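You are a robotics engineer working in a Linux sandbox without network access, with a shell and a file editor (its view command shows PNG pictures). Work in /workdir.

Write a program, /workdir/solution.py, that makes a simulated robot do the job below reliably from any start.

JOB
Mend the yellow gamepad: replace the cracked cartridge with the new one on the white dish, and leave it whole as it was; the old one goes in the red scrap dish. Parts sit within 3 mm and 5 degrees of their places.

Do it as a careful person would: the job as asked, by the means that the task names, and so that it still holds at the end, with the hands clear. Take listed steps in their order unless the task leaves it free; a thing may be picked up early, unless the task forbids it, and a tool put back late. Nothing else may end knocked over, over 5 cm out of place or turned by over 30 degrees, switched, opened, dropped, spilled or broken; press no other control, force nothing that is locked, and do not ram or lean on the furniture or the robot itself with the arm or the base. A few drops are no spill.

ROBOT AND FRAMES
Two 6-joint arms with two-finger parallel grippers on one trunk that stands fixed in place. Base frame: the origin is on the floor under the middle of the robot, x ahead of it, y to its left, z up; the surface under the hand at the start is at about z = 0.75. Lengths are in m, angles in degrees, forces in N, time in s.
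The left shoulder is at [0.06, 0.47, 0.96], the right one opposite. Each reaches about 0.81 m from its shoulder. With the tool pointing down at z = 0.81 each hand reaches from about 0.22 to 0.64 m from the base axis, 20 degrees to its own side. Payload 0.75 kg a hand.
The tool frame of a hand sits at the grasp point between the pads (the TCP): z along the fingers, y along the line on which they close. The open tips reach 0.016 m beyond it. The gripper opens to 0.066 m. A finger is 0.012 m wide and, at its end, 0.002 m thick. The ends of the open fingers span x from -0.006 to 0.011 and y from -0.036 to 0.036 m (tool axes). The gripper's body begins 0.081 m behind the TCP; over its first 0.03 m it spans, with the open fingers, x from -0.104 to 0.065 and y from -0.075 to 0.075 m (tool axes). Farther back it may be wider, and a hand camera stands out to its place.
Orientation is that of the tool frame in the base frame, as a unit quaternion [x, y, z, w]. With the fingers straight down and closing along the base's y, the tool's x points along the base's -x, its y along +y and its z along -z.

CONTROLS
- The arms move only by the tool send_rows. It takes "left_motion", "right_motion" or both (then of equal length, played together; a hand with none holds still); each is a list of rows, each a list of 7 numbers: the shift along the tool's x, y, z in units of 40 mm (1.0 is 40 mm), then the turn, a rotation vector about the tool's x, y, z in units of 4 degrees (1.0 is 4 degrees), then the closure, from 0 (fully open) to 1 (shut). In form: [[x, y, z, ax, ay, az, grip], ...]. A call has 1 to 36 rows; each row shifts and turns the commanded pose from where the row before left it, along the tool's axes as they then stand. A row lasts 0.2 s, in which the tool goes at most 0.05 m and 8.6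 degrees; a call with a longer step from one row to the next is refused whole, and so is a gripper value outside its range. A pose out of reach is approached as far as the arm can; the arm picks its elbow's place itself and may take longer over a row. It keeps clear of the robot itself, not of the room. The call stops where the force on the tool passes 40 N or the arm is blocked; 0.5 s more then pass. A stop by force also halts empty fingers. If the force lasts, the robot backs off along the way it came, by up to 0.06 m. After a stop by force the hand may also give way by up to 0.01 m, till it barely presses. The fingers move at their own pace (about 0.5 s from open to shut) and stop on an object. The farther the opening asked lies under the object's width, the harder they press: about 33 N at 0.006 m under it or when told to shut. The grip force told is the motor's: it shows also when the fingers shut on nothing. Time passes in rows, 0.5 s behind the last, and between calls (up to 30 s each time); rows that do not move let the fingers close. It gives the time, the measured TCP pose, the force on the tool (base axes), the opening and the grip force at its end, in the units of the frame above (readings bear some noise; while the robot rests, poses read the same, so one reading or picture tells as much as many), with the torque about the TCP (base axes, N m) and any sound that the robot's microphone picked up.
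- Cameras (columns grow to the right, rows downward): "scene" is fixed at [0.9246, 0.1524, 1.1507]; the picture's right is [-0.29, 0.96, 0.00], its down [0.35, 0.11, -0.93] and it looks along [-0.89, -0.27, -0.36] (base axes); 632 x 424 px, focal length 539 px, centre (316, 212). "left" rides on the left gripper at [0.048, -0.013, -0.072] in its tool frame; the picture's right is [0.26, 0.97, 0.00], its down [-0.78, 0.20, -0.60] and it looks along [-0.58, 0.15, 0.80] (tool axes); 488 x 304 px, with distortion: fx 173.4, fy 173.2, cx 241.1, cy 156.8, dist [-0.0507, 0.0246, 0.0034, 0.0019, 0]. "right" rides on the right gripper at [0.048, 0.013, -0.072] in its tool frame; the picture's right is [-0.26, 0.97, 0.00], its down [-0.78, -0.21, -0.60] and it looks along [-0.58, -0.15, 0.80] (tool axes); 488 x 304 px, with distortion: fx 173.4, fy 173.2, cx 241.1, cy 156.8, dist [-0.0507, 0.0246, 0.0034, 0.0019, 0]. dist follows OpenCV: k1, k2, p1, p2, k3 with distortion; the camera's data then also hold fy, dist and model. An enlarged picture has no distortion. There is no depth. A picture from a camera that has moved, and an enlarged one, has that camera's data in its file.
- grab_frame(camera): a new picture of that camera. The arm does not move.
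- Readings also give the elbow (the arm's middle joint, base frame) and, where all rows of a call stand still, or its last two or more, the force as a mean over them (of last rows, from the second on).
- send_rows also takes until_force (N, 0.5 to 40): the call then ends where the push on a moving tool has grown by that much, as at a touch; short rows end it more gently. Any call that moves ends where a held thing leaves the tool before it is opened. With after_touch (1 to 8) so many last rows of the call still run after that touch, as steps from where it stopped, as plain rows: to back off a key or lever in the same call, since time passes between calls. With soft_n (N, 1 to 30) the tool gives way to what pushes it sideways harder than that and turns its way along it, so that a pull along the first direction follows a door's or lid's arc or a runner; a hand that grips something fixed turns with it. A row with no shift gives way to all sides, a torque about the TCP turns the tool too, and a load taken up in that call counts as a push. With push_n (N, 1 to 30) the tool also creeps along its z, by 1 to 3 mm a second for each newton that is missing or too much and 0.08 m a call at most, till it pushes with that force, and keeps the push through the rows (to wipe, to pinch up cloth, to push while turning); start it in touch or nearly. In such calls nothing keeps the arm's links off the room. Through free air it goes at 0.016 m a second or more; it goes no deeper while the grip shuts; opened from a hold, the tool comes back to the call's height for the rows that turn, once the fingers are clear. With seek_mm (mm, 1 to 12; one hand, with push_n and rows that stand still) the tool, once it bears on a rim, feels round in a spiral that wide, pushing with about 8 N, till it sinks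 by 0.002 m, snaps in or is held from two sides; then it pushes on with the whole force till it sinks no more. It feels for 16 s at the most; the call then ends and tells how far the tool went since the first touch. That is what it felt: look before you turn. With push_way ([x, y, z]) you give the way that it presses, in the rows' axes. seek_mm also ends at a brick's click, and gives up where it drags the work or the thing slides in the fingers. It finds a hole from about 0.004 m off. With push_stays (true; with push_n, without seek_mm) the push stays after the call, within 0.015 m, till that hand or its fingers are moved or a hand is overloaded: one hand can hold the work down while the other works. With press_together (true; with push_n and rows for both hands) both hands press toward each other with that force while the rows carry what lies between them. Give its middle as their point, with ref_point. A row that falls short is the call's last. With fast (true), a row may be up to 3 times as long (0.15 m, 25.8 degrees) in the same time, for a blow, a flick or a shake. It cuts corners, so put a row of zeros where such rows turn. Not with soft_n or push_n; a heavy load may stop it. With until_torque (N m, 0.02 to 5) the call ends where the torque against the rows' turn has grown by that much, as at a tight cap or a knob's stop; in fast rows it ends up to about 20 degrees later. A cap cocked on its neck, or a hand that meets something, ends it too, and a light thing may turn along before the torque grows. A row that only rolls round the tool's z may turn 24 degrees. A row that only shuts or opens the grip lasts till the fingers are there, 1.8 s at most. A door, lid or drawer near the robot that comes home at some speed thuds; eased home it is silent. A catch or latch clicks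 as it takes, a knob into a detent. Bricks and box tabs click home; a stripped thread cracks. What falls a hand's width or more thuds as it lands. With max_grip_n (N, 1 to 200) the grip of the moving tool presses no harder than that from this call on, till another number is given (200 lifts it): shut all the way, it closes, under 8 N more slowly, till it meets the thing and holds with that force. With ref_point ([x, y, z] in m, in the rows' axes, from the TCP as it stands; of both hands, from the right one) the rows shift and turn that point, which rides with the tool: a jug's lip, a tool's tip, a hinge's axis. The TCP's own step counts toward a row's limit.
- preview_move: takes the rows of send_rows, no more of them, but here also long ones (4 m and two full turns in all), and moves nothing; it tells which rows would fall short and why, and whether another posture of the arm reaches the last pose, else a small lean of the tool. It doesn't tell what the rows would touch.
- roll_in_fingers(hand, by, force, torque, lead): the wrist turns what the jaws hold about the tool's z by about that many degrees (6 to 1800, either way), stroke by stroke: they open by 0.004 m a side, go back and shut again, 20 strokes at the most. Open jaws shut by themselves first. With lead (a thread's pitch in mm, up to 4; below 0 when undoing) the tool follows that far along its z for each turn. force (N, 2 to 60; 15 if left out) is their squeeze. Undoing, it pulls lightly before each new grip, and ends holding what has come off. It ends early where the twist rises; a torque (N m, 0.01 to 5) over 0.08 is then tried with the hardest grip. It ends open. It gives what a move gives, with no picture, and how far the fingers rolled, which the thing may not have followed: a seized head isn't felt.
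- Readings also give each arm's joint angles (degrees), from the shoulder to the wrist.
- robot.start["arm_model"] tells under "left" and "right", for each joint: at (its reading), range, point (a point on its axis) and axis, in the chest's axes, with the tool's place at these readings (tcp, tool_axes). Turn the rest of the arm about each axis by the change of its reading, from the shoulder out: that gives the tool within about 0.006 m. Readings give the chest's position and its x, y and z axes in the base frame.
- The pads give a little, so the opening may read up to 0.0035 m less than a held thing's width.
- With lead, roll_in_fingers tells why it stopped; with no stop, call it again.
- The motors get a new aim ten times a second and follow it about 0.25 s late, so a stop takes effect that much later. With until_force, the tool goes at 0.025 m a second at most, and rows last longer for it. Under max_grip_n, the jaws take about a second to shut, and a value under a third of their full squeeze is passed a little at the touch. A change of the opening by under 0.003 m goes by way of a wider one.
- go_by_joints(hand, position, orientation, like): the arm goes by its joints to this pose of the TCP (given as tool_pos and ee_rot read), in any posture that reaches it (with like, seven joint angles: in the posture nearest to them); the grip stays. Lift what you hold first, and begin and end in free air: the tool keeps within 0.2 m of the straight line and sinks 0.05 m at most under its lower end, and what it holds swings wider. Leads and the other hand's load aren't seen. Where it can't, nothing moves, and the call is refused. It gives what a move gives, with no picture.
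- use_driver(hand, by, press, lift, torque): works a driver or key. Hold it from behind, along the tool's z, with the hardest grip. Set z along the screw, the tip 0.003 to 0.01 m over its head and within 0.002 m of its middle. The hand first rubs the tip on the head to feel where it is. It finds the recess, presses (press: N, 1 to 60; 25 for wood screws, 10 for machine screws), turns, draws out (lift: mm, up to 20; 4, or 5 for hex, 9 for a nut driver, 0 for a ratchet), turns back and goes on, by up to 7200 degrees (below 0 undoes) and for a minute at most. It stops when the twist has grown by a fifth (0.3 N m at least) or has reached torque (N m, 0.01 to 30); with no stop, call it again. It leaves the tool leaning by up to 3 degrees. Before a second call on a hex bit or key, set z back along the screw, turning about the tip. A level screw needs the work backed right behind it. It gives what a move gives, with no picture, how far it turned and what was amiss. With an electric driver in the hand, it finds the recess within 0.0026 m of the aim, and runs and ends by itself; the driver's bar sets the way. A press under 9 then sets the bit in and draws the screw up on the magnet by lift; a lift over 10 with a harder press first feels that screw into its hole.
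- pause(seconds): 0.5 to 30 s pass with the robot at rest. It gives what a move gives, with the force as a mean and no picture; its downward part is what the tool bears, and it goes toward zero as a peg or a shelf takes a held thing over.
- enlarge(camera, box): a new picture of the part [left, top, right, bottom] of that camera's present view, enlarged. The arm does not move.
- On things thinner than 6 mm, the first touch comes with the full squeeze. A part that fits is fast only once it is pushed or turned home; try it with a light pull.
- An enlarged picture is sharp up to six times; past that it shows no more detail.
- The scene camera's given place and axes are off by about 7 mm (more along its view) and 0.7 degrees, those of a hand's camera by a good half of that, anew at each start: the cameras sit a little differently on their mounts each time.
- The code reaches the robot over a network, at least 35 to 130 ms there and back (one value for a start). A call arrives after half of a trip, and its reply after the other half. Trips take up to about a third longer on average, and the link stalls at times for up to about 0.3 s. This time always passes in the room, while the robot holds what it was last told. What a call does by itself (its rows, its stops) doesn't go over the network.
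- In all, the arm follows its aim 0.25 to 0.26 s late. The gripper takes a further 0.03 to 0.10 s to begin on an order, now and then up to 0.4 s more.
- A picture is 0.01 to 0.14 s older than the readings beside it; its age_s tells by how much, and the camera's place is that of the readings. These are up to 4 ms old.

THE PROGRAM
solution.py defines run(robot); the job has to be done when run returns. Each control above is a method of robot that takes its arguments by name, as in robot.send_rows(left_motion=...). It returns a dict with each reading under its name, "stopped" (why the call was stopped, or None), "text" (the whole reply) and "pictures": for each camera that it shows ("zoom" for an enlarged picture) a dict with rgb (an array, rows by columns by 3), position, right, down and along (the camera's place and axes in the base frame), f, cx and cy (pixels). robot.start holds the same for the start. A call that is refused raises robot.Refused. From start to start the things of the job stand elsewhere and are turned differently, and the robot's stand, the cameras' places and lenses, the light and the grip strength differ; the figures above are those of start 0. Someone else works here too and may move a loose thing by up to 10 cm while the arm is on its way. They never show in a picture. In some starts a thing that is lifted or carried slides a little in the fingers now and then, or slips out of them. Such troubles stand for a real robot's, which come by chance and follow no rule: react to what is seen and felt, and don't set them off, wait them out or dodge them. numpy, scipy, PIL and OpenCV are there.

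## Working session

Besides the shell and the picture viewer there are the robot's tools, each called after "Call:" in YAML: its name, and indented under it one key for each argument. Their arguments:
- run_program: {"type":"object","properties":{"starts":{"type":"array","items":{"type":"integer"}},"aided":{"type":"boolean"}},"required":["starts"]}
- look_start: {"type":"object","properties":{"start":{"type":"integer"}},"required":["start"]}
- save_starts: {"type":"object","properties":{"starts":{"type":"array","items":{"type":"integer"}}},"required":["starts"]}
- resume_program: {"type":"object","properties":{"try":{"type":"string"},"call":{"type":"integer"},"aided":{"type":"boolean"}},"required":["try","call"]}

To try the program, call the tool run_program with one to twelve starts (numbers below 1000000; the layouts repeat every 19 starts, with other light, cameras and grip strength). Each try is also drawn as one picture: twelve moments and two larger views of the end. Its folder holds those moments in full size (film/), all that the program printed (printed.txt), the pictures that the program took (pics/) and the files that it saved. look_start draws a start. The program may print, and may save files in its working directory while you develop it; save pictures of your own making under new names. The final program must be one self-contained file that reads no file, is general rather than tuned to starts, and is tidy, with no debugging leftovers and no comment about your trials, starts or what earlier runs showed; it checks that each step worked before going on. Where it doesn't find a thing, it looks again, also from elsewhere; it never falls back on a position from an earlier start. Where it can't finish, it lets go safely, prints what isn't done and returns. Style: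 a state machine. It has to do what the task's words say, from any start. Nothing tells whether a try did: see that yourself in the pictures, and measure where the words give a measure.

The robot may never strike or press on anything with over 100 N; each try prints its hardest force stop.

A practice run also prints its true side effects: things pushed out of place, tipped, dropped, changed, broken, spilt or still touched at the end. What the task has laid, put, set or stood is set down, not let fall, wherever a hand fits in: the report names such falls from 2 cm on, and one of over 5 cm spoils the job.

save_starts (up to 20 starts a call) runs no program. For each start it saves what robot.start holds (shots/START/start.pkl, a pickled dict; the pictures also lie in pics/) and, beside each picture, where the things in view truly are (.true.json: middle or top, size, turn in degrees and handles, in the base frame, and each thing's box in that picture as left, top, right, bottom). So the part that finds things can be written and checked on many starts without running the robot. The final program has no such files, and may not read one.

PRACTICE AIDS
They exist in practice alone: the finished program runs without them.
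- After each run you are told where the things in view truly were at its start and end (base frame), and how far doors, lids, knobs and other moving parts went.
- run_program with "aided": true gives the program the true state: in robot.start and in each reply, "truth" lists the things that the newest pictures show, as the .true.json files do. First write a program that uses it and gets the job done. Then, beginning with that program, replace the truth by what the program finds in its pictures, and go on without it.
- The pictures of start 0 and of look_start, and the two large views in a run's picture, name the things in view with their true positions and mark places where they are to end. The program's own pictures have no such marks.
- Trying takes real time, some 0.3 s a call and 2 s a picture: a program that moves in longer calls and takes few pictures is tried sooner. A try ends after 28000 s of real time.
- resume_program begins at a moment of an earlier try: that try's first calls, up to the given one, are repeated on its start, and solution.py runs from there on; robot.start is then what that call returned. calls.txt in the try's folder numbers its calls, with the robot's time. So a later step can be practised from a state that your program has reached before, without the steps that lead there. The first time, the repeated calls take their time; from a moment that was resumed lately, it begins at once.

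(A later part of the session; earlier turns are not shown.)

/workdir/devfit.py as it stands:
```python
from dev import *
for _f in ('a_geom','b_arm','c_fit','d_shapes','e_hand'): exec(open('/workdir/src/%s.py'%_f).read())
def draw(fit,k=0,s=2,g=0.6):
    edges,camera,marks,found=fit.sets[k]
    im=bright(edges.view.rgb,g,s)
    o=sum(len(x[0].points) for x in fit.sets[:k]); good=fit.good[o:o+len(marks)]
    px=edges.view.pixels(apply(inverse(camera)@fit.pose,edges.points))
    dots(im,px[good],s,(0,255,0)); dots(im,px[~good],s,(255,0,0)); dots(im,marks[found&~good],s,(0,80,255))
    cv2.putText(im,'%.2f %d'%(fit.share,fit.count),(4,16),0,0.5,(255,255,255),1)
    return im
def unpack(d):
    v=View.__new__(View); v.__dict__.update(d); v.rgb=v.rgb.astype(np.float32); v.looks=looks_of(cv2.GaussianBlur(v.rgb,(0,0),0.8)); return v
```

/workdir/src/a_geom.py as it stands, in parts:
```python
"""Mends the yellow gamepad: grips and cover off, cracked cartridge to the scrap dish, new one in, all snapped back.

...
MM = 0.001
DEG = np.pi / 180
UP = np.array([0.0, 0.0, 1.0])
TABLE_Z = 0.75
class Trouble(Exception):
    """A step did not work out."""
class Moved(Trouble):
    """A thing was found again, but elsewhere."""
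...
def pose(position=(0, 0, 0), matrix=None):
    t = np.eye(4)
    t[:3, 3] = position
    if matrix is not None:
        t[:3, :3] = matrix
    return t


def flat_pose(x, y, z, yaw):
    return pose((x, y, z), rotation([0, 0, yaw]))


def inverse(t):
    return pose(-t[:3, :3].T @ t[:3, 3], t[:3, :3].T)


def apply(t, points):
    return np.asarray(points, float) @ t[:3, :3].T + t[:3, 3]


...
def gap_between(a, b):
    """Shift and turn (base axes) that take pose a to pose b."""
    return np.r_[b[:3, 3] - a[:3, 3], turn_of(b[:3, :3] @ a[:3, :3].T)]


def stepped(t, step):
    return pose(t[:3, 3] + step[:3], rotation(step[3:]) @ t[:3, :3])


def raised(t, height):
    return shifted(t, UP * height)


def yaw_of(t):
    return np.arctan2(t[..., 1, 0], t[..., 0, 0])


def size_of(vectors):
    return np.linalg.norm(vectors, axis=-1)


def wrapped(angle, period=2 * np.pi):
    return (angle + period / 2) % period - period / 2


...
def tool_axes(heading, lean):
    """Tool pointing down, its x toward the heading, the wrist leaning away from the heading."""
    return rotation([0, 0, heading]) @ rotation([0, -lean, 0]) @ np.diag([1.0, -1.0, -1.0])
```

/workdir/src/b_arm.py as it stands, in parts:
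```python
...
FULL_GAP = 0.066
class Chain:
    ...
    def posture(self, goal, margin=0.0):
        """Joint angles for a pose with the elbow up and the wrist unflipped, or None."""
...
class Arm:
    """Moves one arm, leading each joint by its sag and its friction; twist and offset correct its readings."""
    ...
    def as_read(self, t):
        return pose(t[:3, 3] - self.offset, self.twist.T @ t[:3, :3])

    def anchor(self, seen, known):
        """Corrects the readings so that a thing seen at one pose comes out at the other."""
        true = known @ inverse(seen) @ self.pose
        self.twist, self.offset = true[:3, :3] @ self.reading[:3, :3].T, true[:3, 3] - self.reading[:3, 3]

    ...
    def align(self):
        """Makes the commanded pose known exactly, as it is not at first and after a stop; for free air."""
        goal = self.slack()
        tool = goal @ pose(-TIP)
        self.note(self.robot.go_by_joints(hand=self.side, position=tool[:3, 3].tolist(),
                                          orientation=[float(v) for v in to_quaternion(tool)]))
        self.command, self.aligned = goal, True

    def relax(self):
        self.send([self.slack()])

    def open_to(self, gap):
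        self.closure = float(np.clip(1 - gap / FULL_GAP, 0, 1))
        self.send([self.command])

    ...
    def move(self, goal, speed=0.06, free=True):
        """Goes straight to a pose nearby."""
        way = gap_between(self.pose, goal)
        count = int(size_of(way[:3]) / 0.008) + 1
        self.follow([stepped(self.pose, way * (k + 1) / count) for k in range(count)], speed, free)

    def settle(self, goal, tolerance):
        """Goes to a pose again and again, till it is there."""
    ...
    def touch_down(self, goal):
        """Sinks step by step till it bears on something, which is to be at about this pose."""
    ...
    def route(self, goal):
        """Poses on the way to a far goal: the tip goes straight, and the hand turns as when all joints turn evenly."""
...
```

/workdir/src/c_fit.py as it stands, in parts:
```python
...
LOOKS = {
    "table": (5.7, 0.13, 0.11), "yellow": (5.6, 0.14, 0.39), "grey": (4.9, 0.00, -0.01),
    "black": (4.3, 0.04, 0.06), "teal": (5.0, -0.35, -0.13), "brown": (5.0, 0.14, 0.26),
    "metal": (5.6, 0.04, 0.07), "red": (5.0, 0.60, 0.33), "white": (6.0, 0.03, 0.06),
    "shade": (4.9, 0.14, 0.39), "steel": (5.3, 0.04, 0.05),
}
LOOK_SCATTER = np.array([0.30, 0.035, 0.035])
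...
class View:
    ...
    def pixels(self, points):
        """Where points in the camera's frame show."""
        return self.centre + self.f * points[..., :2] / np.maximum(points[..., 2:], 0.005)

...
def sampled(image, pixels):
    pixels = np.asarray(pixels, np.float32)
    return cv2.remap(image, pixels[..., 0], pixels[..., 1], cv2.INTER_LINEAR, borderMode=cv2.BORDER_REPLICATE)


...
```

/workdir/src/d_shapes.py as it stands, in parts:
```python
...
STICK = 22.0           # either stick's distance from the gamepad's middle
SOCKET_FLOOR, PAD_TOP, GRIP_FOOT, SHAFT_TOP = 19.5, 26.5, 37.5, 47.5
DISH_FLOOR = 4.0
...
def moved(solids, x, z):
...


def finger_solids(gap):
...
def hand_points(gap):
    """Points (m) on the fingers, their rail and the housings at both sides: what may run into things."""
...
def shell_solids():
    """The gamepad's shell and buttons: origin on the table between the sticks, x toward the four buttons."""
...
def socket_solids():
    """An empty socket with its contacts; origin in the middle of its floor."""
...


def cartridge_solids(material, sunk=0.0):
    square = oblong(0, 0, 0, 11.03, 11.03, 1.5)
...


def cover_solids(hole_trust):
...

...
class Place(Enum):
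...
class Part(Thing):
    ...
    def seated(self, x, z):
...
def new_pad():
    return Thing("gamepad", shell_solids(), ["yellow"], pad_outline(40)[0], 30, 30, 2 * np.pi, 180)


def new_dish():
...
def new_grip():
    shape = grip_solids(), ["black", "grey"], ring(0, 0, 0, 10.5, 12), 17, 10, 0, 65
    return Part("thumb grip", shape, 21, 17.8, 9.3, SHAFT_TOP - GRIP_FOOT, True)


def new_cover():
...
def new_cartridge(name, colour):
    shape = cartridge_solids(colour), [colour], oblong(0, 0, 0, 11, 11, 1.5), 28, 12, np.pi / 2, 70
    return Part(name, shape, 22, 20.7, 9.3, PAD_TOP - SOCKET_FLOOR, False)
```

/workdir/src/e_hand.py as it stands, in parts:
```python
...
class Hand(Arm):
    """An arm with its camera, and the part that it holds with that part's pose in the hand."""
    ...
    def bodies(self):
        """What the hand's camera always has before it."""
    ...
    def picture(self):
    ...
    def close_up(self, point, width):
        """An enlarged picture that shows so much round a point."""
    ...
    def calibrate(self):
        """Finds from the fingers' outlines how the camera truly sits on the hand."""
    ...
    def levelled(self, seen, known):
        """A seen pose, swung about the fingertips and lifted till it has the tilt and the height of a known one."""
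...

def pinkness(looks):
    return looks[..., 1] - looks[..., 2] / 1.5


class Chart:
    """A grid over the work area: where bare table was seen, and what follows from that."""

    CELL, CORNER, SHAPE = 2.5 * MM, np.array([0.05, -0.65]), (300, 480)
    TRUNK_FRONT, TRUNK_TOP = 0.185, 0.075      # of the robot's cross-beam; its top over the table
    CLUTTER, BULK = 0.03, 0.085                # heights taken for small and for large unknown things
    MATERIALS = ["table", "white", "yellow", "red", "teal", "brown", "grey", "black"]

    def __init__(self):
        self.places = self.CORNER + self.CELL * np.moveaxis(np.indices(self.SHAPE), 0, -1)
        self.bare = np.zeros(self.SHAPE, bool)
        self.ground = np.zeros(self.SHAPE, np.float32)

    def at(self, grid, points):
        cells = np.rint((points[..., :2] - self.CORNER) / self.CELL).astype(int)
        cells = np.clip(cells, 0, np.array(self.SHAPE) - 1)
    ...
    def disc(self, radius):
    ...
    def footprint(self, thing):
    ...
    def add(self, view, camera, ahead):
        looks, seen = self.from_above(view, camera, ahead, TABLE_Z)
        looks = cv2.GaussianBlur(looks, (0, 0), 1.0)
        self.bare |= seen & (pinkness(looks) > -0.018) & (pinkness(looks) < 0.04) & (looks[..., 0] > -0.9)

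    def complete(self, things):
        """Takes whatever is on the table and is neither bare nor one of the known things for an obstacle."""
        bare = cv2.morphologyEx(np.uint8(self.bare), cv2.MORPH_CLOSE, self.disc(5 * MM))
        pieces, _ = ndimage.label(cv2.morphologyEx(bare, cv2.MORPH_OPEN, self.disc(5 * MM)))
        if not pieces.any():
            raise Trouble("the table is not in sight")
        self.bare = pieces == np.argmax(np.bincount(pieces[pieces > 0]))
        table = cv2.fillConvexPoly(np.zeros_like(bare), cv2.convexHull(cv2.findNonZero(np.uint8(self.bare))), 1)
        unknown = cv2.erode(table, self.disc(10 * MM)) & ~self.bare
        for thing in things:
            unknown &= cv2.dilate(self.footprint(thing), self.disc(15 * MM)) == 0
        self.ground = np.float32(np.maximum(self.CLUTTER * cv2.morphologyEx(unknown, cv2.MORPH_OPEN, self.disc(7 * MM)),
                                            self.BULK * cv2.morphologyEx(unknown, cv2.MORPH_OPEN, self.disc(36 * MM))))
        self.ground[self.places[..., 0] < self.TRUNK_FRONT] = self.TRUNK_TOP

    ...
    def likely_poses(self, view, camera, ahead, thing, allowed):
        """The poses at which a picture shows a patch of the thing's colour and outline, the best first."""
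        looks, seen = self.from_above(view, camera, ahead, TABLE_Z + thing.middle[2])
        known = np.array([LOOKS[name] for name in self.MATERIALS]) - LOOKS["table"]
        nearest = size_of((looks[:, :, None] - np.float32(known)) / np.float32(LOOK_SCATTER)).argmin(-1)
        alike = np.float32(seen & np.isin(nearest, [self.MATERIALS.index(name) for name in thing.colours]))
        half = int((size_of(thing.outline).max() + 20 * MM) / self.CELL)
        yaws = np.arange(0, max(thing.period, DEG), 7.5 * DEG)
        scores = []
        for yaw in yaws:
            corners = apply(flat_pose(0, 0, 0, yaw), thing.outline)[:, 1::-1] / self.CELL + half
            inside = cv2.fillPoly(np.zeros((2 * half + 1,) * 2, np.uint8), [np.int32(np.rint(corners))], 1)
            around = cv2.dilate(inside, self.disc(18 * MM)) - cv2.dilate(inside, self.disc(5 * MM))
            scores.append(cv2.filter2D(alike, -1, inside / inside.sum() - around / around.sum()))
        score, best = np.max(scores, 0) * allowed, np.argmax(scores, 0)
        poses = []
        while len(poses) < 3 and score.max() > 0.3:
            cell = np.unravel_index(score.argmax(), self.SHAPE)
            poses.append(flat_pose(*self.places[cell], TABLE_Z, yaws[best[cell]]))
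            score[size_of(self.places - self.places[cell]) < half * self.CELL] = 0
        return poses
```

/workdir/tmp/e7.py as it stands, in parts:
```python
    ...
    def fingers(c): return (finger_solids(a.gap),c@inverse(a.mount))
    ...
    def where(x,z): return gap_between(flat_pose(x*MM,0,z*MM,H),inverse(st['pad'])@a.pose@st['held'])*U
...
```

View /workdir/tmp/a.png

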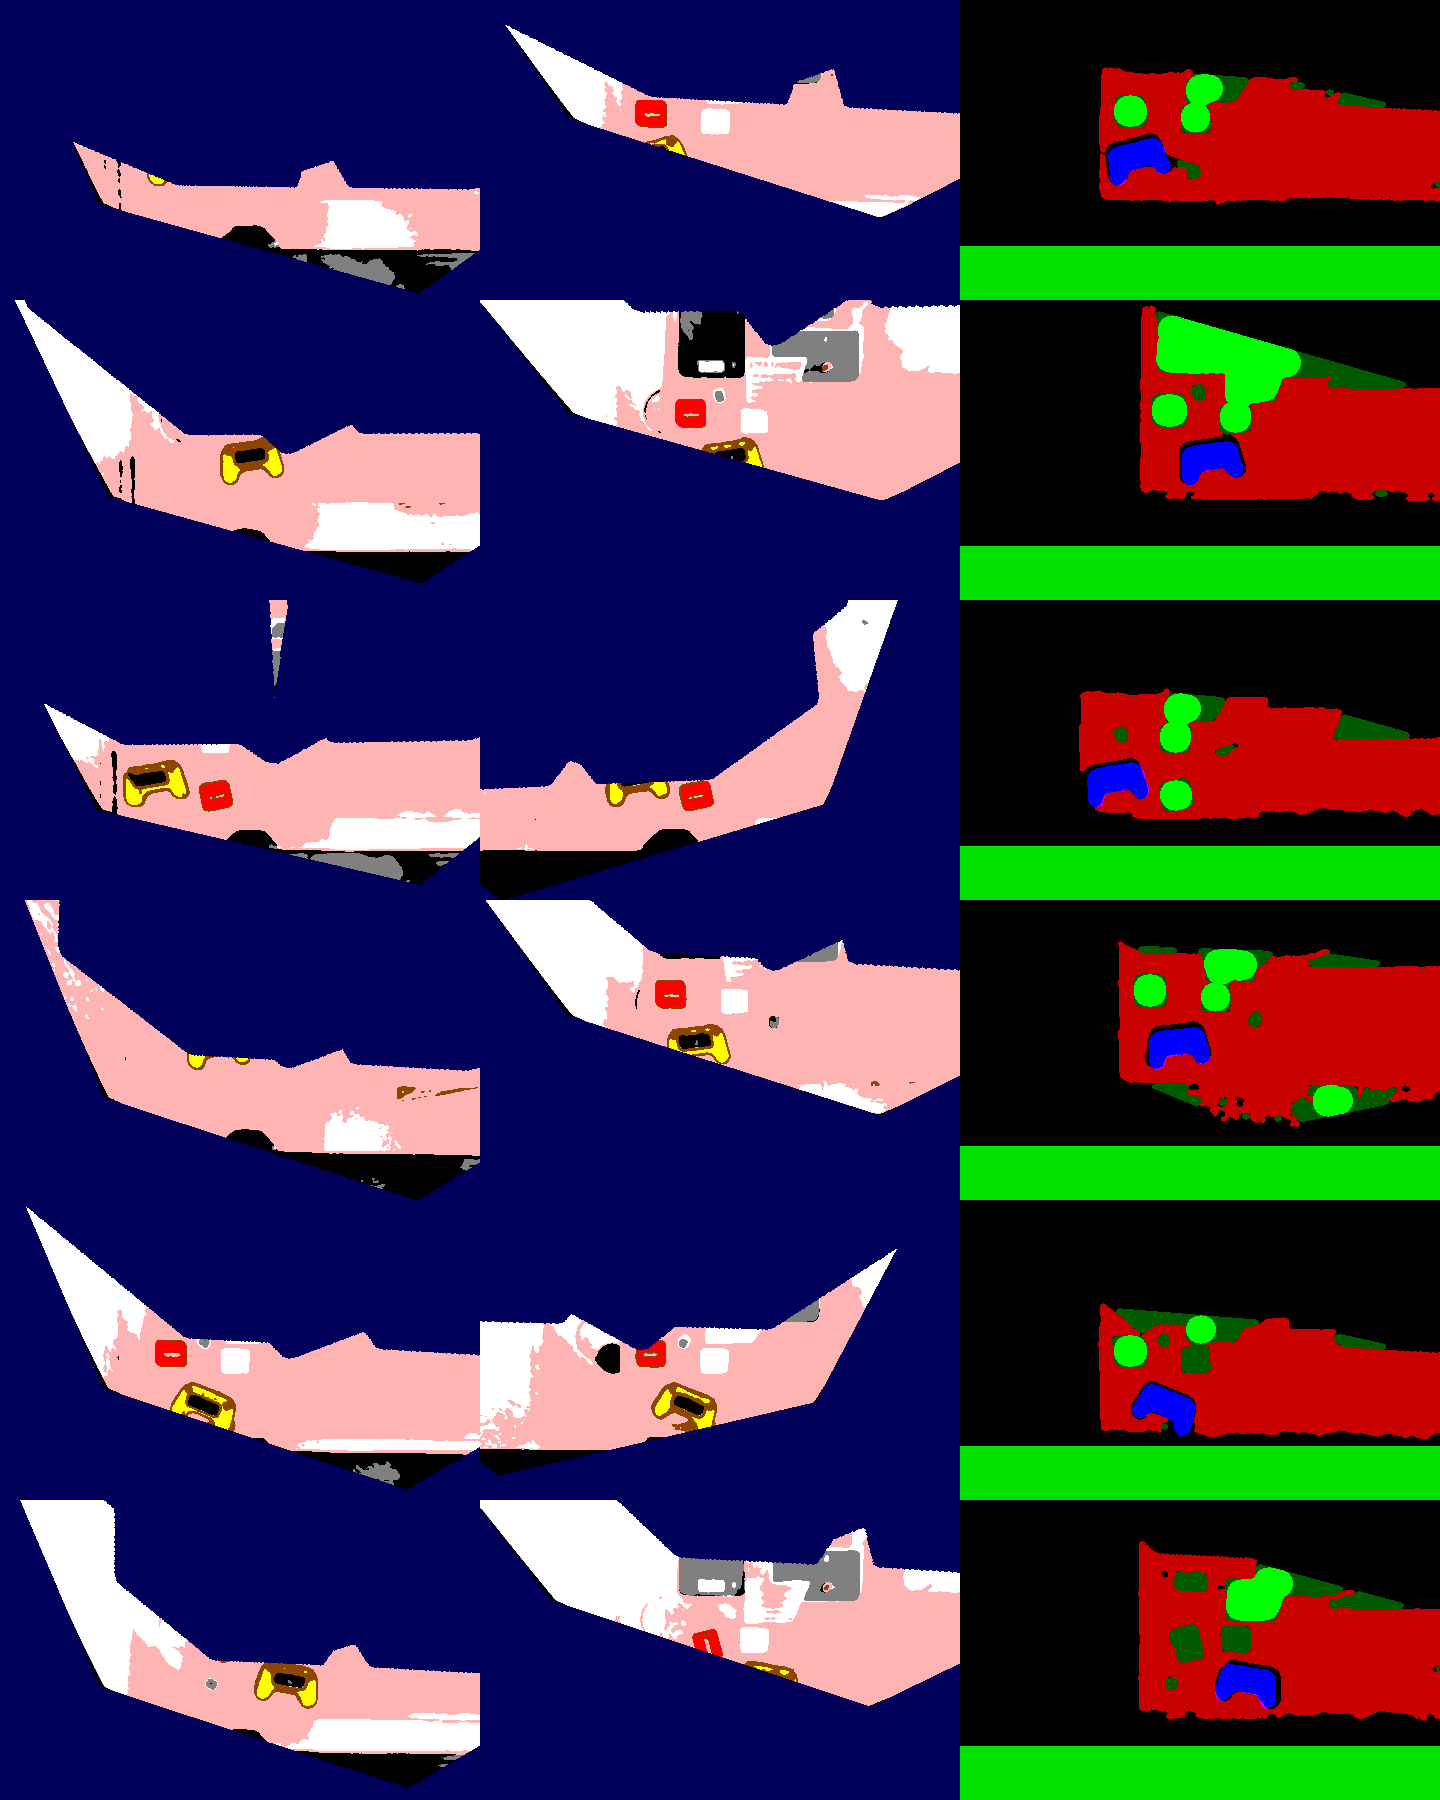

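```bash
cd /workdir; python - <<'EOF'
s=open('src/e_hand.py').read()
s=s.replace('''def pinkness(looks):
    return looks[..., 1] - looks[..., 2] / 1.5
''','''def pinkness(looks):
    return looks[..., 1] - looks[..., 2] / 1.5


def coloured(looks, colour):
    """Where looks, counted from the table's, are of a colour."""
    light, red, yellow = np.moveaxis(looks, -1, 0)
    pink = pinkness(looks)
    return {"bare": (pink > -0.018) & (pink < 0.04),
            "yellow": (yellow > 0.12) & (red < 0.1),
            "red": red > 0.16,
            "teal": (pink < -0.07) & (yellow < 0),
            "brown": (pink < -0.03) & (light < -0.3),
            "dark": (pink < -0.015) & (light < -0.6)}[colour]
''')
s=s.replace('''    MATERIALS = ["table", "white", "yellow", "red", "teal", "brown", "grey", "black"]
''','')
s=s.replace('''        self.bare = np.zeros(self.SHAPE, bool)
        self.ground''','''        self.votes = np.zeros(self.SHAPE)
        self.bare = np.zeros(self.SHAPE, bool)
        self.ground''')
s=s.replace('''        looks = cv2.GaussianBlur(looks, (0, 0), 1.0)
        self.bare |= seen & (pinkness(looks) > -0.018) & (pinkness(looks) < 0.04) & (looks[..., 0] > -0.9)
''','''        looks = cv2.GaussianBlur(looks, (0, 0), 1.0)
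        self.votes += (seen & (looks[..., 0] > -0.9)) * np.where(coloured(looks, "bare"), 1, -1)
''')
s=s.replace("bare = cv2.morphologyEx(np.uint8(self.bare), cv2.MORPH_CLOSE","bare = cv2.morphologyEx(np.uint8(self.votes > 0), cv2.MORPH_CLOSE")
s=s.replace("unknown = cv2.erode(table, self.disc(10 * MM)) & ~self.bare","unknown = cv2.erode(np.maximum.accumulate(table), self.disc(10 * MM)) & ~self.bare")
s=s.replace("self.disc(36 * MM)","self.disc(45 * MM)")
s=s.replace('''        known = np.array([LOOKS[name] for name in self.MATERIALS]) - LOOKS["table"]
        nearest = size_of((looks[:, :, None] - np.float32(known)) / np.float32(LOOK_SCATTER)).argmin(-1)
        alike = np.float32(seen & np.isin(nearest, [self.MATERIALS.index(name) for name in thing.colours]))
''','''        alike = np.float32(seen & coloured(looks, thing.colour))
''')
open('src/e_hand.py','w').write(s)
s=open('src/d_shapes.py').read()
s=s.replace('colours','colour').replace('["yellow"]','"yellow"').replace('["red"]','"red"').replace('["black", "grey"]','"dark"').replace('[colour]','colour')
open('src/d_shapes.py','w').write(s)
EOF
cat > src/f_plan.py <<'EOF'


# ---------------------------------------------------------------- choosing hands and grasps

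LEANS = np.radians([20, 28, 35, 10, 0, -15])


def strain(hand, poses, points, chart, tops):
    """How awkward poses are for a hand: far off, near the end of its roll, or with its points close to things."""
    wrist = hand.chain.stretch(poses)
    stretch = size_of(wrist)
    roll = np.abs(wrapped(yaw_of(poses) - np.arctan2(wrist[..., 1], wrist[..., 0])))
    points = np.einsum("...ij,pj->...pi", poses[..., :3, :3], points) + poses[..., None, :3, 3]
    overlap = np.maximum(chart.at(tops, points) + 6 * MM - points[..., 2], 0)
    cost = (np.maximum(stretch - 0.53, 0) / 0.02) ** 2 + (np.maximum(25 * DEG - roll, 0) / (8 * DEG)) ** 2
    cost += np.minimum(overlap / (4 * MM), 6).sum(-1)
    return np.where((stretch < 0.585) & (roll > 5 * DEG), cost, np.inf)


def reaches(hand, goal):
    return all(hand.chain.posture(hand.as_read(raised(goal, height)), 4 * DEG) is not None for height in (0, 0.06))


def cheapest(options):
    """Of options (cost, choice, [(hand, pose), ...]), the cheapest choice whose poses are all in reach, or None."""
    for cost, choice, stops in sorted(options, key=lambda option: option[0])[:300]:
        if cost < np.inf and all(reaches(hand, goal) for hand, goal in stops):
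            return choice
    return None


def turns_of(part):
    """The turns at which a part can be grasped."""
    return np.arange(0, 2 * np.pi - DEG, part.period or 15 * DEG)


def parking_poses(part, yaw, near, chart, room):
    """Poses on bare table for a part, and what speaks against each."""
    cells = np.argwhere(room[::8, ::8] > 25 * MM) * 8
    turns = np.radians([0, 30, -30, 60, -60, 90, -90, 135, -135, 180])
    poses = np.array([flat_pose(0, 0, TABLE_Z, yaw + turn) for turn in turns])[None].repeat(len(cells), 0)
    poses[..., :2, 3] = chart.places[cells[:, 0], cells[:, 1]][:, None]
    outline = np.einsum("...ij,pj->...pi", poses[..., :3, :3], part.outline) + poses[..., None, :3, 3]
    margin = chart.at(room, outline).min(-1)
    costs = size_of(poses[..., :2, 3] - near[:2]) / 0.06 + np.abs(turns) / (60 * DEG)
    costs += (np.maximum(40 * MM - margin, 0) / (8 * MM)) ** 2
    keep = (margin > 17 * MM) & (size_of(poses[..., :2, 3] - near[:2]) < 0.35)
    return poses[keep], costs[keep]
EOF
cat > src/g_job.py <<'EOF'


# ---------------------------------------------------------------- the job

class State(Enum):
    SURVEY = auto()
    CHOOSE = auto()
    TAKE = auto()
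    LAY = auto()
    SEAT = auto()
    DIAGNOSE = auto()
    INSPECT = auto()
    RECOVER = auto()
    GIVE_UP = auto()
    DONE = auto()


# Places of the left hand as (x, y, z, heading, lean); the right hand's are their mirror images.
REST = (0.38, 0.30, 1.04, -90, 45)
VIEWPOINTS = [(0.31, 0.13, 1.05, 180, -8), (0.38, 0.13, 1.05, 180, -24), (0.27, 0.22, 1.02, 180, 2),
              (0.36, 0.12, 1.0, -90, 30), (0.42, 0.24, 0.98, 180, -12)]
FAR, NEAR = 24 * MM, 6 * MM        # how far from its supposed place a thing is looked for
MOST_TROUBLES, MOST_STEPS = 14, 150


class Mender:
    """The state machine: each state is a method that returns the next state."""

    def __init__(self, robot):
        self.robot, self.heard = robot, []
        self.hands = [Hand(robot, side, self.heard) for side in ("left", "right")]
        self.chart = Chart()
        self.pad, self.dish, self.cover = new_pad(), new_dish(), new_cover().seated(0, PAD_TOP)
        self.grips = [new_grip().seated(x, GRIP_FOOT) for x in (STICK, -STICK)]
        self.old, self.new = new_cartridge("cracked cartridge", "brown"), new_cartridge("new cartridge", "teal")
        self.old.place = Place.PAD
        self.parts = [*self.grips, self.cover, self.old, self.new]
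        self.hand = self.part = self.grasp = self.target = self.bound_for = self.helper = None
        self.troubles, self.unload = 0, False

    def run(self):
        states = {State.SURVEY: self.survey, State.CHOOSE: self.choose, State.TAKE: self.take, State.LAY: self.lay,
                  State.SEAT: self.seat, State.DIAGNOSE: self.diagnose, State.INSPECT: self.inspect,
                  State.RECOVER: self.recover}
        state = State.SURVEY
        for _ in range(MOST_STEPS):
            if state not in states:
                break
            try:
                state = states[state]()
            except Moved:
                state = State.CHOOSE
            except (Trouble, self.robot.Refused) as trouble:
                print("Trouble in %s: %s" % (state.name, trouble))
                self.troubles += 1
                state = State.RECOVER if self.troubles < MOST_TROUBLES else State.GIVE_UP
        if state is not State.DONE:
            self.give_up()

    # ------------------------------------------------------------ what is known

    def steps_left(self):
        """Parts with the places that they still have to go to, in order."""
        if self.old.place is Place.DISH and self.new.place is Place.PAD:
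            steps = [(part, Place.PAD) for part in (self.cover, *self.grips)]
        else:
            steps = [(part, Place.TABLE) for part in (*self.grips, self.cover)]
            steps += [(self.old, Place.DISH), (self.new, Place.PAD)]
        return [(part, place) for part, place in steps if part.place is not place]

    def pose_of(self, part):
        return self.pad.pose @ part.seat if part.place is Place.PAD else part.pose

    def loose_things(self, *but):
        things = [self.pad, self.dish, *(part for part in self.parts if part.place is Place.TABLE)]
        return [thing for thing in things if thing.pose is not None and thing not in but]

    def tops(self, *but):
        self.pad.height = (SHAFT_TOP + 7 * any(grip.place is Place.PAD for grip in self.grips)) * MM
        return self.chart.tops(self.loose_things(*but))

    def dress_pad(self):
        """Gives the gamepad the shape that it has with the parts now on it."""
        solids = shell_solids()
        if self.cover.place is Place.PAD:
            solids += moved(cover_solids(0), 0, PAD_TOP)
        else:
            for x in (STICK, -STICK):
                changed = self.old.seat is not None and self.old.seat[0, 3] * x > 0
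                inside = [part.colour for part in (self.old, self.new) if part.place is Place.PAD] if changed else ["teal"]
                shape = cartridge_solids(inside[0], PAD_TOP - SOCKET_FLOOR) if inside else socket_solids()
                solids += moved(shape, x, SOCKET_FLOOR)
        for grip in self.grips:
            if grip.place is Place.PAD:
                solids += moved(grip.solids, grip.seat[0, 3] / MM, GRIP_FOOT)
        self.pad.solids = solids

    def now_at(self, part, place):
        part.place = place
        self.dress_pad()

    def other(self, hand):
        return self.hands[hand is self.hands[0]]

    def is_fast(self, before):
        """Whether the part in work is snapped in, by the last sound that it made."""
        for sound in reversed(self.heard):
            if "snap" in sound or "pop" in sound:
                return "snap" in sound
        return before

    # ------------------------------------------------------------ seeing

    def fit_thing(self, hand, thing, view, guess, reach):
        """The fit of a thing that stands about at a pose, or None if it doesn't show there."""
        rough = reach > NEAR
        if thing is self.pad:
            spread = [0.02] * 3 + [0.07] * 3 if rough else [0.01] * 3 + [0.03] * 3
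        else:
            spread = [0.02, 0.02, 0.005, 0.012, 0.012, 0.3 if thing.period else 0.001]
        behind = [(self.dish.solids, self.dish.pose)] if thing.place is Place.DISH else []
        fit = fitted([(view, hand.camera, thing.solids, behind, hand.bodies())], guess, spread, reach, thing.middle)
        return fit if fit.share > 0.55 and fit.count > 40 else None

    def search(self, hand, thing, view):
        """Looks for a thing in a wide picture, then closely at the likeliest places; its pose, or None."""
        allowed = self.chart.places[..., 0] < 0.7
        if thing.pose is not None:
            allowed &= size_of(self.chart.places - thing.pose[:2, 3]) < 0.2
        for known in self.loose_things(thing):
            if known.colour == thing.colour or (known is self.pad and thing is not self.dish):
                allowed &= cv2.dilate(self.chart.footprint(known), self.chart.disc(10 * MM)) == 0
        for guess in self.chart.likely_poses(view, hand.camera, hand.bodies(), thing, allowed):
            if thing.pose is not None:
                turn = wrapped(yaw_of(guess) - yaw_of(thing.pose), thing.period) if thing.period else 0
                guess = flat_pose(*guess[:3, 3], yaw_of(thing.pose) + turn)
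            close = hand.close_up(apply(guess, thing.middle), thing.span + 2 * FAR)
            turns = {2 * np.pi: [0, -12, 12], 0: [0]}.get(thing.period, [0, -15, 15, -30, 30, 45])
            best = None
            for turn in turns:
                fit = self.fit_thing(hand, thing, close, guess @ flat_pose(0, 0, 0, turn * DEG), FAR)
                if fit and (best is None or fit.share > best.share):
                    best = fit
                if best and best.share > 0.8:
                    break
            if best:
                return best.pose
        return None

    def look(self, hand, thing, reach):
        """Measures where a thing stands, and corrects the hand's readings by it; searches if it has gone."""
        view = hand.close_up(apply(thing.pose, thing.middle), thing.span + 2 * reach)
        fit = self.fit_thing(hand, thing, view, thing.pose, reach)
        if fit is None and reach < FAR:
            fit = self.fit_thing(hand, thing, view, thing.pose, FAR)
        finder, seen = hand, fit and fit.pose
        for eye in (hand, self.other(hand)):
            if seen is None:
                finder, seen = eye, self.search(eye, thing, eye.picture())
        if seen is None:
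            raise Trouble("the %s is not in sight" % thing.name)
        level = finder.levelled(seen, thing.pose)
        change = gap_between(thing.pose, level)
        stayed = finder is hand and size_of(change[:3]) < reach and size_of(change[3:]) < 12 * DEG
        if thing is not self.pad or not stayed:
            thing.pose = level
        finder.anchor(seen, thing.pose)
        if not stayed:
            raise Moved()
        return view

    def look_at_held(self, hand, view=None):
        """Measures how a part lies in the fingers."""
        part = hand.part
        if abs(hand.gap - part.gap) > 3 * MM:
            raise Trouble("the %s is not well in the fingers" % part.name)
        if view is None:
            view = hand.close_up(apply(hand.pose @ hand.hold, part.middle), part.span)
        behind = [(thing.solids, inverse(hand.pose) @ thing.pose) for thing in (self.dish, self.pad)]
        shot = view, hand.mount, part.solids, behind, [(finger_solids(hand.gap), np.eye(4))]
        for reach in (4 * MM, 12 * MM):
            fit = fitted([shot], hand.hold, [0.004, 0.0003, 0.004, 0.005, 0.06, 0.005], reach, part.middle)
            if fit.share > 0.5 and fit.count > 25:
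                hand.hold = fit.pose
                return
        raise Trouble("the %s does not show in the fingers" % part.name)

    def sits_well(self, hand, part, view):
        """Whether a picture shows a part in its seat."""
        seat = self.pad.pose @ part.seat
        under = shell_solids() + (moved(cover_solids(0), 0, PAD_TOP) if part in self.grips else [])
        solids = part.solids if part.snaps else cartridge_solids(part.colour, PAD_TOP - SOCKET_FLOOR)
        ahead = [(grip.solids, self.pose_of(grip)) for grip in self.grips if part is self.cover and grip.place is Place.PAD]
        shot = view, hand.camera, solids, [(under, self.pad.pose)], ahead + hand.bodies()
        fit = fitted([shot], seat, [0.001, 0.001, 0.004, 0.03, 0.03, 0.02], 3 * MM, part.middle)
        off = gap_between(seat @ pose(part.middle), fit.pose @ pose(part.middle))
        return fit.share > 0.45 and size_of(off[:3]) < 2.2 * MM and size_of(off[3:]) < 4 * DEG

    # ------------------------------------------------------------ moving

    def travel(self, hand, goal):
        """Goes to a pose, rising as much as it takes to pass over everything."""
        if not hand.aligned:
            hand.align()
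        poses = hand.route(goal)
        points = np.einsum("nij,pj->npi", poses[:, :3, :3], hand.points()) + poses[:, None, :3, 3]
        need = (self.chart.at(self.tops(), points) - points[..., 2]).max(1) + (12 if hand.part else 20) * MM
        apart = np.abs(np.subtract.outer(*[np.arange(len(poses))] * 2))
        poses[:, 2, 3] += np.maximum(need - 8 * MM * np.maximum(apart - 2, 0), 0).max(1)
        hand.follow([*poses, goal], 0.12 if hand.part else 0.22)

    def go_to(self, hand, place):
        x, y, z, heading, lean = place
        mirror = 1 if hand.side == "left" else -1
        goal = pose((x, y * mirror, z), tool_axes(heading * mirror * DEG, lean * DEG))
        if np.abs(gap_between(hand.pose, goal) / np.repeat([0.03, 0.15], 3)).max() > 1:
            if hand.pose[2, 3] < TABLE_Z + 0.1:
                hand.move(raised(hand.pose, 0.04), 0.12)
            self.travel(hand, goal)

    def withdraw(self, hand):
        self.go_to(hand, REST)
        if hand.closure > 0:
            hand.open_to(FULL_GAP)

    def let_go(self, hand, part):
        """Opens round a part and rises clear of it."""
        hand.relax()
        hand.open_to(part.width + 12 * MM)
        hand.part = None
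        hand.move(raised(hand.pose, 0.04), 0.05, free=False)

    def hold_pad_down(self):
        """The other hand presses its closed fingers on the gamepad, beside the cover and clear of the buttons."""
        hand, press = self.other(self.hand), self.helper
        hand.open_to(0)
        self.travel(hand, raised(self.pad.pose @ press, 0.05))
        self.look(hand, self.pad, FAR)
        hand.move(raised(self.pad.pose @ press, 0.02))
        self.look(hand, self.pad, NEAR)
        hand.touch_down(self.pad.pose @ press)
        hand.move(raised(hand.pose, -4 * MM), 0.02, free=False)

    def hover_over_pad(self):
        """Brings a hand to where it has a good close view of the gamepad."""
        tops, options = self.tops(self.pad), []
        for hand in self.hands:
            for turn in np.arange(0, 360, 30) * DEG:
                for lean in LEANS:
                    goal = self.pad.pose @ pose(UP * 0.085, tool_axes(turn, lean))
                    cost = strain(hand, goal, hand_points(FULL_GAP), self.chart, tops) + (hand is not self.hand)
                    options.append((cost + abs(lean - 25 * DEG) * 4 + abs(np.sin(turn)), (hand, goal), [(hand, goal)]))
        choice = cheapest(options)
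        if choice is None:
            raise Trouble("the gamepad is out of reach")
        self.hand, goal = choice
        self.withdraw(self.other(self.hand))
        self.travel(self.hand, goal)
        self.hand.open_to(FULL_GAP)
        self.look(self.hand, self.pad, FAR)
        return self.look(self.hand, self.pad, NEAR)

    # ------------------------------------------------------------ planning

    def targets(self, part, start, place):
        """The poses that a part may be given at a place, and what speaks against each."""
        if place is Place.TABLE:
            room = self.chart.room(self.loose_things(part))
            return parking_poses(part, yaw_of(start), self.pad.pose[:3, 3], self.chart, room)
        if place is Place.DISH:
            poses = [self.dish.pose @ flat_pose(0, 0, DISH_FLOOR * MM, turn) for turn in np.arange(0, 360, 15) * DEG]
        else:
            turns = turns_of(part) if part.period else [0]
            poses = [self.pad.pose @ part.seat @ flat_pose(0, 0, 0, turn) for turn in turns]
        costs = np.abs(wrapped(yaw_of(np.array(poses)) - yaw_of(start))) / (90 * DEG)
        if part is self.cover:
            costs = np.array([0.0, 12.0])
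        return np.array(poses), costs

    def helper_options(self, hand, turn):
        """Where the other hand may hold the gamepad down while this one works at such a turn: (cost, pose) or None."""
        helper, tops, side = self.other(hand), self.tops(self.pad), np.sign(np.cos(turn))
        options = []
        for swing in np.radians([0, 15, -15, 30, -30, 45, -45]):
            for lean in np.radians([40, 32]):
                press = pose((side * 0.05, -0.006, PAD_TOP * MM + 5 * MM * np.sin(lean)),
                             tool_axes(turn + np.pi + swing, lean))
                goal = self.pad.pose @ press
                cost = strain(helper, goal, hand_points(0), self.chart, tops) + (swing / 0.5) ** 2 + (lean < 35 * DEG)
                options.append((cost, (cost, press), [(helper, goal)]))
        return cheapest(options)

    def plan(self, part, place):
        """The easiest hand, grasp, target and helper's place for moving a part, or None."""
        laden = part.place is Place.HAND
        start = self.hand.pose @ self.hand.hold if laden else self.pose_of(part)
        poses, costs = self.targets(part, start, place)
        if not len(poses):
            return None
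        tops_here = self.tops(part, self.pad if part.place is Place.PAD else None)
        tops_there = self.tops(part, {Place.PAD: self.pad, Place.DISH: self.dish}.get(place))
        points = hand_points(part.width + 12 * MM)
        picks = [(0, self.hand, inverse(self.hand.hold), None)] if laden else []
        held_down = part.place is Place.PAD and (part is self.cover or part.stubborn)
        for hand in [] if laden else self.hands:
            for turn in (0, np.pi) if held_down else turns_of(part):
                extra, helper = (self.helper_options(hand, turn) or (np.inf, None)) if held_down else (0, None)
                for lean in LEANS[:3] if held_down else LEANS:
                    grasp = part.grasp(turn, lean)
                    cost = strain(hand, start @ grasp, points, self.chart, tops_here) + extra
                    cost += ((lean - LEANS[0]) / (15 * DEG)) ** 2 + np.random.rand() * min(self.troubles, 4)
                    if part.place is Place.PAD:
                        cost += abs(np.sin(turn))
                    picks.append((cost, hand, grasp, helper))
        options = []
        for cost, hand, grasp, helper in picks:
            if cost < np.inf:
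                totals = cost + costs + strain(hand, poses @ grasp, points, self.chart, tops_there)
                for k in np.argsort(totals)[:4]:
                    stops = [(hand, poses[k] @ grasp)] + ([] if laden else [(hand, start @ grasp)])
                    options.append((totals[k], (hand, grasp, poses[k], helper), stops))
        return cheapest(options)

    # ------------------------------------------------------------ states

    def survey(self):
        """Looks over the table with both hands, till all loose things are found."""
        self.dress_pad()
        for hand in self.hands:
            self.withdraw(hand)
        self.chart = Chart()
        wanted = [self.dish, *(part for part in self.parts if part.place is Place.TABLE)]
        missing, pad_found, views = list(wanted), False, 0
        for viewpoint in VIEWPOINTS:
            sightings = []
            for hand in self.hands:
                self.go_to(hand, viewpoint)
                if hand.calibration < 0.75:
                    hand.calibrate()
            for hand in self.hands:
                view = hand.picture()
                seen = self.search(hand, self.pad, view) if hand.calibration > 0.5 else None
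                if seen is not None:
                    sightings.append((hand, view, seen))
            if sightings and not pad_found:
                first, last = (hand.levelled(seen, pose(UP * TABLE_Z)) for hand, _, seen in (sightings[0], sightings[-1]))
                self.pad.pose, pad_found = stepped(first, gap_between(first, last) / 2), True
            for hand, view, seen in sightings:
                hand.anchor(seen, self.pad.pose)
                self.chart.add(view, hand.camera, hand.bodies())
                views += 1
                for thing in list(missing):
                    seen = self.search(hand, thing, view)
                    if seen is not None:
                        thing.pose = hand.levelled(seen, pose(UP * TABLE_Z))
                        missing.remove(thing)
            if views > 3 and not missing:
                break
        if not pad_found or missing:
            raise Trouble("the %s is nowhere to be seen" % (missing[0] if pad_found else self.pad).name)
        if min(hand.calibration for hand in self.hands) < 0.5:
            raise Trouble("a camera does not show its fingers clearly")
        self.chart.complete(self.loose_things())
        return State.CHOOSE

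    def choose(self):
        """Picks the next step and plans it."""
        steps = self.steps_left()
        if not steps:
            return State.INSPECT
        self.part, self.bound_for = steps[0]
        held = self.hand and self.hand.part
        if held and (self.unload or held is not self.part):
            self.part, self.bound_for = held, Place.TABLE
        elif self.part is self.old and self.old.seat is None:
            return State.DIAGNOSE
        choice = self.plan(self.part, self.bound_for)
        if choice is None and self.bound_for is not Place.TABLE:
            self.bound_for = Place.TABLE
            choice = self.plan(self.part, self.bound_for)
        if choice is None:
            raise Trouble("no hand can move the %s" % self.part.name)
        self.hand, self.grasp, self.target, self.helper = choice
        self.withdraw(self.other(self.hand))
        if not held:
            return State.TAKE
        return State.SEAT if self.bound_for is Place.PAD else State.LAY

    def take(self):
        """Grasps a part and lifts it clear."""
        hand, part = self.hand, self.part
        on_pad = part.place is Place.PAD
        carrier = self.pad if on_pad else part

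        def aim(height):
            return raised(self.pose_of(part) @ self.grasp, height)

        self.travel(hand, aim(0.055))
        hand.open_to(part.width + 12 * MM)
        self.look(hand, carrier, FAR)
        if self.helper is not None:
            self.hold_pad_down()
        hand.move(aim(0.022))
        self.look(hand, carrier, 2 * NEAR)
        hand.settle(aim(0.018), 2 * MM)
        hand.move(aim(0), 0.04)
        self.look(hand, carrier, NEAR)
        hand.settle(aim(0), 0.9 * MM)
        self.heard.clear()
        hand.open_to(0)
        if abs(hand.gap - part.gap) > 2.5 * MM:
            raise Trouble("the fingers have missed the %s" % part.name)
        start = hand.pose
        if on_pad and part.snaps:
            self.pull(part, start)
        hand.part, hand.hold = part, inverse(self.grasp)
        self.now_at(part, Place.HAND)
        hand.move(raised(start, (part.rim if on_pad else 4 * MM) + 8 * MM), 0.03, free=False)
        self.withdraw(self.other(hand))
        self.look_at_held(hand)
        return State.CHOOSE

    def pull(self, part, start):
        """Pulls a snapped part up till it pops; one that lifts the gamepad along is set back."""
        hand = self.hand
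        for height in np.arange(3, 25, 3) * MM:
            hand.move(raised(start, height), 0.02, free=False)
            if not self.is_fast(True) and hand.pose[2, 3] - start[2, 3] > 3 * MM:
                return
            if self.is_fast(True) and hand.pose[2, 3] - start[2, 3] > (5 if self.helper is None else 9) * MM:
                break
        part.stubborn = True
        hand.move(start, 0.02, free=False)
        raise Trouble("the %s does not come off" % part.name)

    def lay(self):
        """Sets the held part down on the table or in the scrap dish."""
        hand, part = self.hand, self.part
        self.travel(hand, raised(self.target @ inverse(hand.hold), 0.03))
        if self.bound_for is Place.DISH:
            inside = inverse(self.dish.pose) @ self.target
            self.look(hand, self.dish, FAR)
            self.target = self.dish.pose @ inside
            hand.settle(raised(self.target @ inverse(hand.hold), 0.025), 3 * MM)
        self.look_at_held(hand)
        hand.touch_down(self.target @ inverse(hand.hold))
        hand.anchor(hand.pose @ hand.hold, raised(hand.pose @ hand.hold, (self.target - hand.pose @ hand.hold)[2, 3]))
        part.pose = pose((hand.pose @ hand.hold)[:3, 3], self.target[:3, :3])
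        self.now_at(part, self.bound_for)
        self.let_go(hand, part)
        self.look(hand, part, 2 * NEAR)
        unloaded, self.unload = self.unload, False
        return State.SURVEY if unloaded else State.CHOOSE

    def seat(self):
        """Lowers the held part into its seat and presses it home."""
        hand, part = self.hand, self.part
        seat = inverse(self.pad.pose) @ self.target

        def aim(height):
            return raised(self.pad.pose @ seat, height) @ inverse(hand.hold)

        def measure():
            """The part's offset from its seat."""
            self.look_at_held(hand, self.look(hand, self.pad, NEAR))
            return gap_between(self.pad.pose @ seat, hand.pose @ hand.hold)[:3]

        self.travel(hand, aim(part.rim + 0.02))
        self.look(hand, self.pad, FAR)
        self.heard.clear()
        for _ in range(4):
            for _ in range(5):
                hand.settle(aim(part.rim + 4 * MM), 0.6 * MM)
                if size_of(measure()[:2]) < 0.8 * MM:
                    break
            hand.move(aim(part.rim - 4.5 * MM), 0.012, free=False)
            if self.is_fast(False) or measure()[2] < part.rim - 2.2 * MM:
                hand.move(aim(2.5 * MM), 0.015, free=False)
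                if self.is_fast(False) or measure()[2] < 4 * MM:
                    break
            hand.move(raised(hand.pose, part.rim + 4 * MM - measure()[2]), 0.02, free=False)
        else:
            raise Trouble("the %s does not go in" % part.name)
        for depth in (2, 5, 8, 11) if part.snaps else (2,):
            if not self.is_fast(False):
                hand.move(aim(-depth * MM), 0.015, free=False)
        if part.snaps and not self.is_fast(False):
            raise Trouble("the %s does not snap in" % part.name)
        self.now_at(part, Place.PAD)
        self.let_go(hand, part)
        if not self.sits_well(hand, part, self.look(hand, self.pad, 2 * NEAR)):
            raise Trouble("the %s does not sit well" % part.name)
        return State.CHOOSE

    def diagnose(self):
        """Tells the cracked cartridge from the sound one by its scorched colour."""
        view = self.hover_over_pad()
        corners = np.array([(x, y, SOCKET_FLOOR + 14.3) for x in (-9, -8, 8, 9) for y in (-9, -8, 8, 9)])
        redness = {}
        for x in (STICK, -STICK):
            spots = view.pixels(apply(inverse(self.hand.camera) @ self.pad.pose, (corners + (x, 0, 0)) * MM))
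            redness[x] = np.median(sampled(view.looks, spots[None])[..., 1])
        if abs(redness[STICK] - redness[-STICK]) < 0.1:
            raise Trouble("the two cartridges look alike")
        self.new.seat = self.old.seated(max(redness, key=redness.get), SOCKET_FLOOR).seat
        self.dress_pad()
        return State.CHOOSE

    def inspect(self):
        """Checks that the gamepad is whole, and takes the hands away."""
        view = self.hover_over_pad()
        for part in (self.cover, *self.grips):
            if not self.sits_well(self.hand, part, view):
                raise Trouble("the %s does not sit well" % part.name)
        for hand in self.hands:
            self.withdraw(hand)
        return State.DONE

    def recover(self):
        """Frees the hands; a part that is still held is set down before the table is looked over again."""
        for hand in self.hands:
            part = hand.part
            if part and hand.gap < part.gap - 8 * MM:
                part.pose, hand.part = flat_pose(*hand.pose[:2, 3], TABLE_Z, yaw_of(hand.pose @ hand.hold)), None
                self.now_at(part, Place.TABLE)
            if hand.pose[2, 3] < TABLE_Z + 0.08:
                hand.relax()
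                if not hand.part and hand.gap > 5 * MM:
                    hand.open_to(max(hand.gap, self.part.width + 12 * MM))
                hand.move(raised(hand.pose, 0.03), 0.04, free=False)
        self.unload = bool(self.hand and self.hand.part)
        return State.CHOOSE if self.unload else State.SURVEY

    def give_up(self):
        """Sets down what is held, takes the hands away and tells what is left to do."""
        steps = self.steps_left()
        for action in (self.recover, lambda: self.unload and self.choose() and self.lay(),
                       *(lambda hand=hand: hand.part or self.withdraw(hand) for hand in self.hands)):
            try:
                action()
            except (Trouble, self.robot.Refused) as trouble:
                print("While giving up: %s" % trouble)
        left = ["%s to the %s" % (part.name, place.name.lower()) for part, place in steps] or ["the last check"]
        print("Not done: " + "; ".join(left) + ".")


def run(robot):
    Mender(robot).run()
EOF
cat > src/x_dev.py <<'EOF'


# ================================================================ dev only
import pickle, time, traceback
np.set_printoptions(precision=1,suppress=True,linewidth=200)
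U=np.array([1e3,1e3,1e3,57.3,57.3,57.3]); LOG=[]; FITS=[]; WIDES=[]; CLOCK=[0]; TRUTH={}
def log(*a): LOG.append('%6.1f '%CLOCK[0]+' '.join(str(x) for x in a))
def pack(v): return {k:x for k,x in v.__dict__.items() if k!='looks'}|dict(rgb=v.rgb.astype(np.uint8))
_note=Arm.note
def note(self,reply):
    n=len(self.heard); _note(self,reply); CLOCK[0]=reply['time_s']
    if len(self.heard)>n: log('      HEARD',self.heard[n:])
    if reply.get('stopped'): log('      STOPPED',reply['stopped'],'gap',self.gap)
    for t in reply.get('truth') or []:
        if 'centre' in t: TRUTH[t['name']]=t
Arm.note=note
_follow=Arm.follow
def follow(self,poses,speed,free=True):
    p0=self.pose; _follow(self,poses,speed,free)
    log('    %s %s d'%(self.side[0],'go' if free else 'GO'),(poses[-1][:3,3]-p0[:3,3])*1000,'err',(self.pose[:3,3]-poses[-1][:3,3])*1000,'F',self.force,'gap %.1f'%(self.gap*1000))
Arm.follow=follow
_fitted=fitted
def fitted(shots,guess,spread,reach,pivot):
    f=_fitted(shots,guess,spread,reach,pivot); who=traceback.extract_stack(limit=4)
    tag='/'.join(w.name for w in who[:-1])
    FITS.append(dict(tag=tag,t=CLOCK[0],shots=[(pack(s[0]) if not any(s[0] is v for v in SEEN) else [k for k,v in enumerate(SEEN) if v is s[0]][0],s[1],*[plain(x) for x in s[2:]]) for s in shots],guess=guess,spread=spread,reach=reach,pivot=pivot,pose=f.pose,share=f.share))
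    for s in shots:
        if not any(s[0] is v for v in SEEN): SEEN.append(s[0])
    log('    fit#%d %s %s share %.2f n %d'%(len(FITS)-1,tag,shots[0][2][0].material,f.share,f.count),gap_between(guess@pose(pivot),f.pose@pose(pivot))*U)
    return f
SEEN=[]
def plain(x):
    if isinstance(x,Solid): return dict(x.__dict__,kind=type(x).__name__)
    if isinstance(x,(list,tuple)): return [plain(y) for y in x]
    return x
_lp=Chart.likely_poses
def lp(self,view,camera,ahead,thing,allowed,*a):
    P=_lp(self,view,camera,ahead,thing,allowed,*a); log('    likely',thing.name,[np.r_[p[:2,3]*1000,yaw_of(p)/DEG].round() for p in P])
    if not any(w['id']==id(view) for w in WIDES): WIDES.append(dict(id=id(view),view=pack(view),keep=view,camera=camera,ahead=plain(ahead),t=CLOCK[0]))
    WIDES[[w['id'] for w in WIDES].index(id(view))]['camera']=camera
    return P
Chart.likely_poses=lp
def wrap(name):
    f=getattr(Mender,name)
    def g(self):
        t0=time.process_time()
        if name!='choose': log(name.upper(),getattr(self.part,'name',''),getattr(self.hand,'side',''))
        try: r=f(self)
        except Exception as e: log('  !!',type(e).__name__,e); raise
        if name=='choose' and r in (State.TAKE,State.LAY,State.SEAT):
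            g_=self.grasp; log('CHOOSE',self.part.name,self.bound_for.name,self.hand.side,'turn %d lean %d'%(yaw_of(g_)/DEG,np.arcsin(g_[2,0])/DEG),'to',self.target[:3,3]*1000,'%d'%(yaw_of(self.target)/DEG),'helper' if self.helper is not None else '','cpu %.1f'%(time.process_time()-t0))
        if name=='survey':
            log('  found',[(t.name,np.r_[t.pose[:2,3]*1000,yaw_of(t.pose)/DEG].round()) for t in self.loose_things()],[round(h.calibration,2) for h in self.hands]); CHARTS.append(dict(votes=self.chart.votes,bare=self.chart.bare,tops=self.tops()))
            if STOP_AFTER_SURVEY: return State.DONE
        return r
    setattr(Mender,name,g)
CHARTS=[]; STOP_AFTER_SURVEY=False
for _n in 'survey choose take lay seat diagnose inspect recover'.split(): wrap(_n)
def run(robot):
    try: Mender(robot).run()
    finally:
        open('log.txt','w').write('\n'.join(LOG)+'\n')
        pickle.dump(dict(fits=FITS,wides=[{k:v for k,v in w.items() if k!='keep'} for w in WIDES],charts=CHARTS),open('log.pkl','wb'))
        print('t',CLOCK[0],'cpu %.0f'%time.process_time(),'fits',len(FITS))
EOF
cat > lib.sh <<'EOF'
#!/bin/bash
./mk.sh src/a_geom.py src/b_arm.py src/c_fit.py src/d_shapes.py src/e_hand.py src/f_plan.py src/g_job.py src/x_dev.py "$@"
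EOF
echo "STOP_AFTER_SURVEY=True" > tmp/sv.py; ./lib.sh tmp/sv.py; sed -i "s/'e_hand'):/'e_hand','f_plan','g_job'):/" devfit.py
```

```text
1560 solution.py
```

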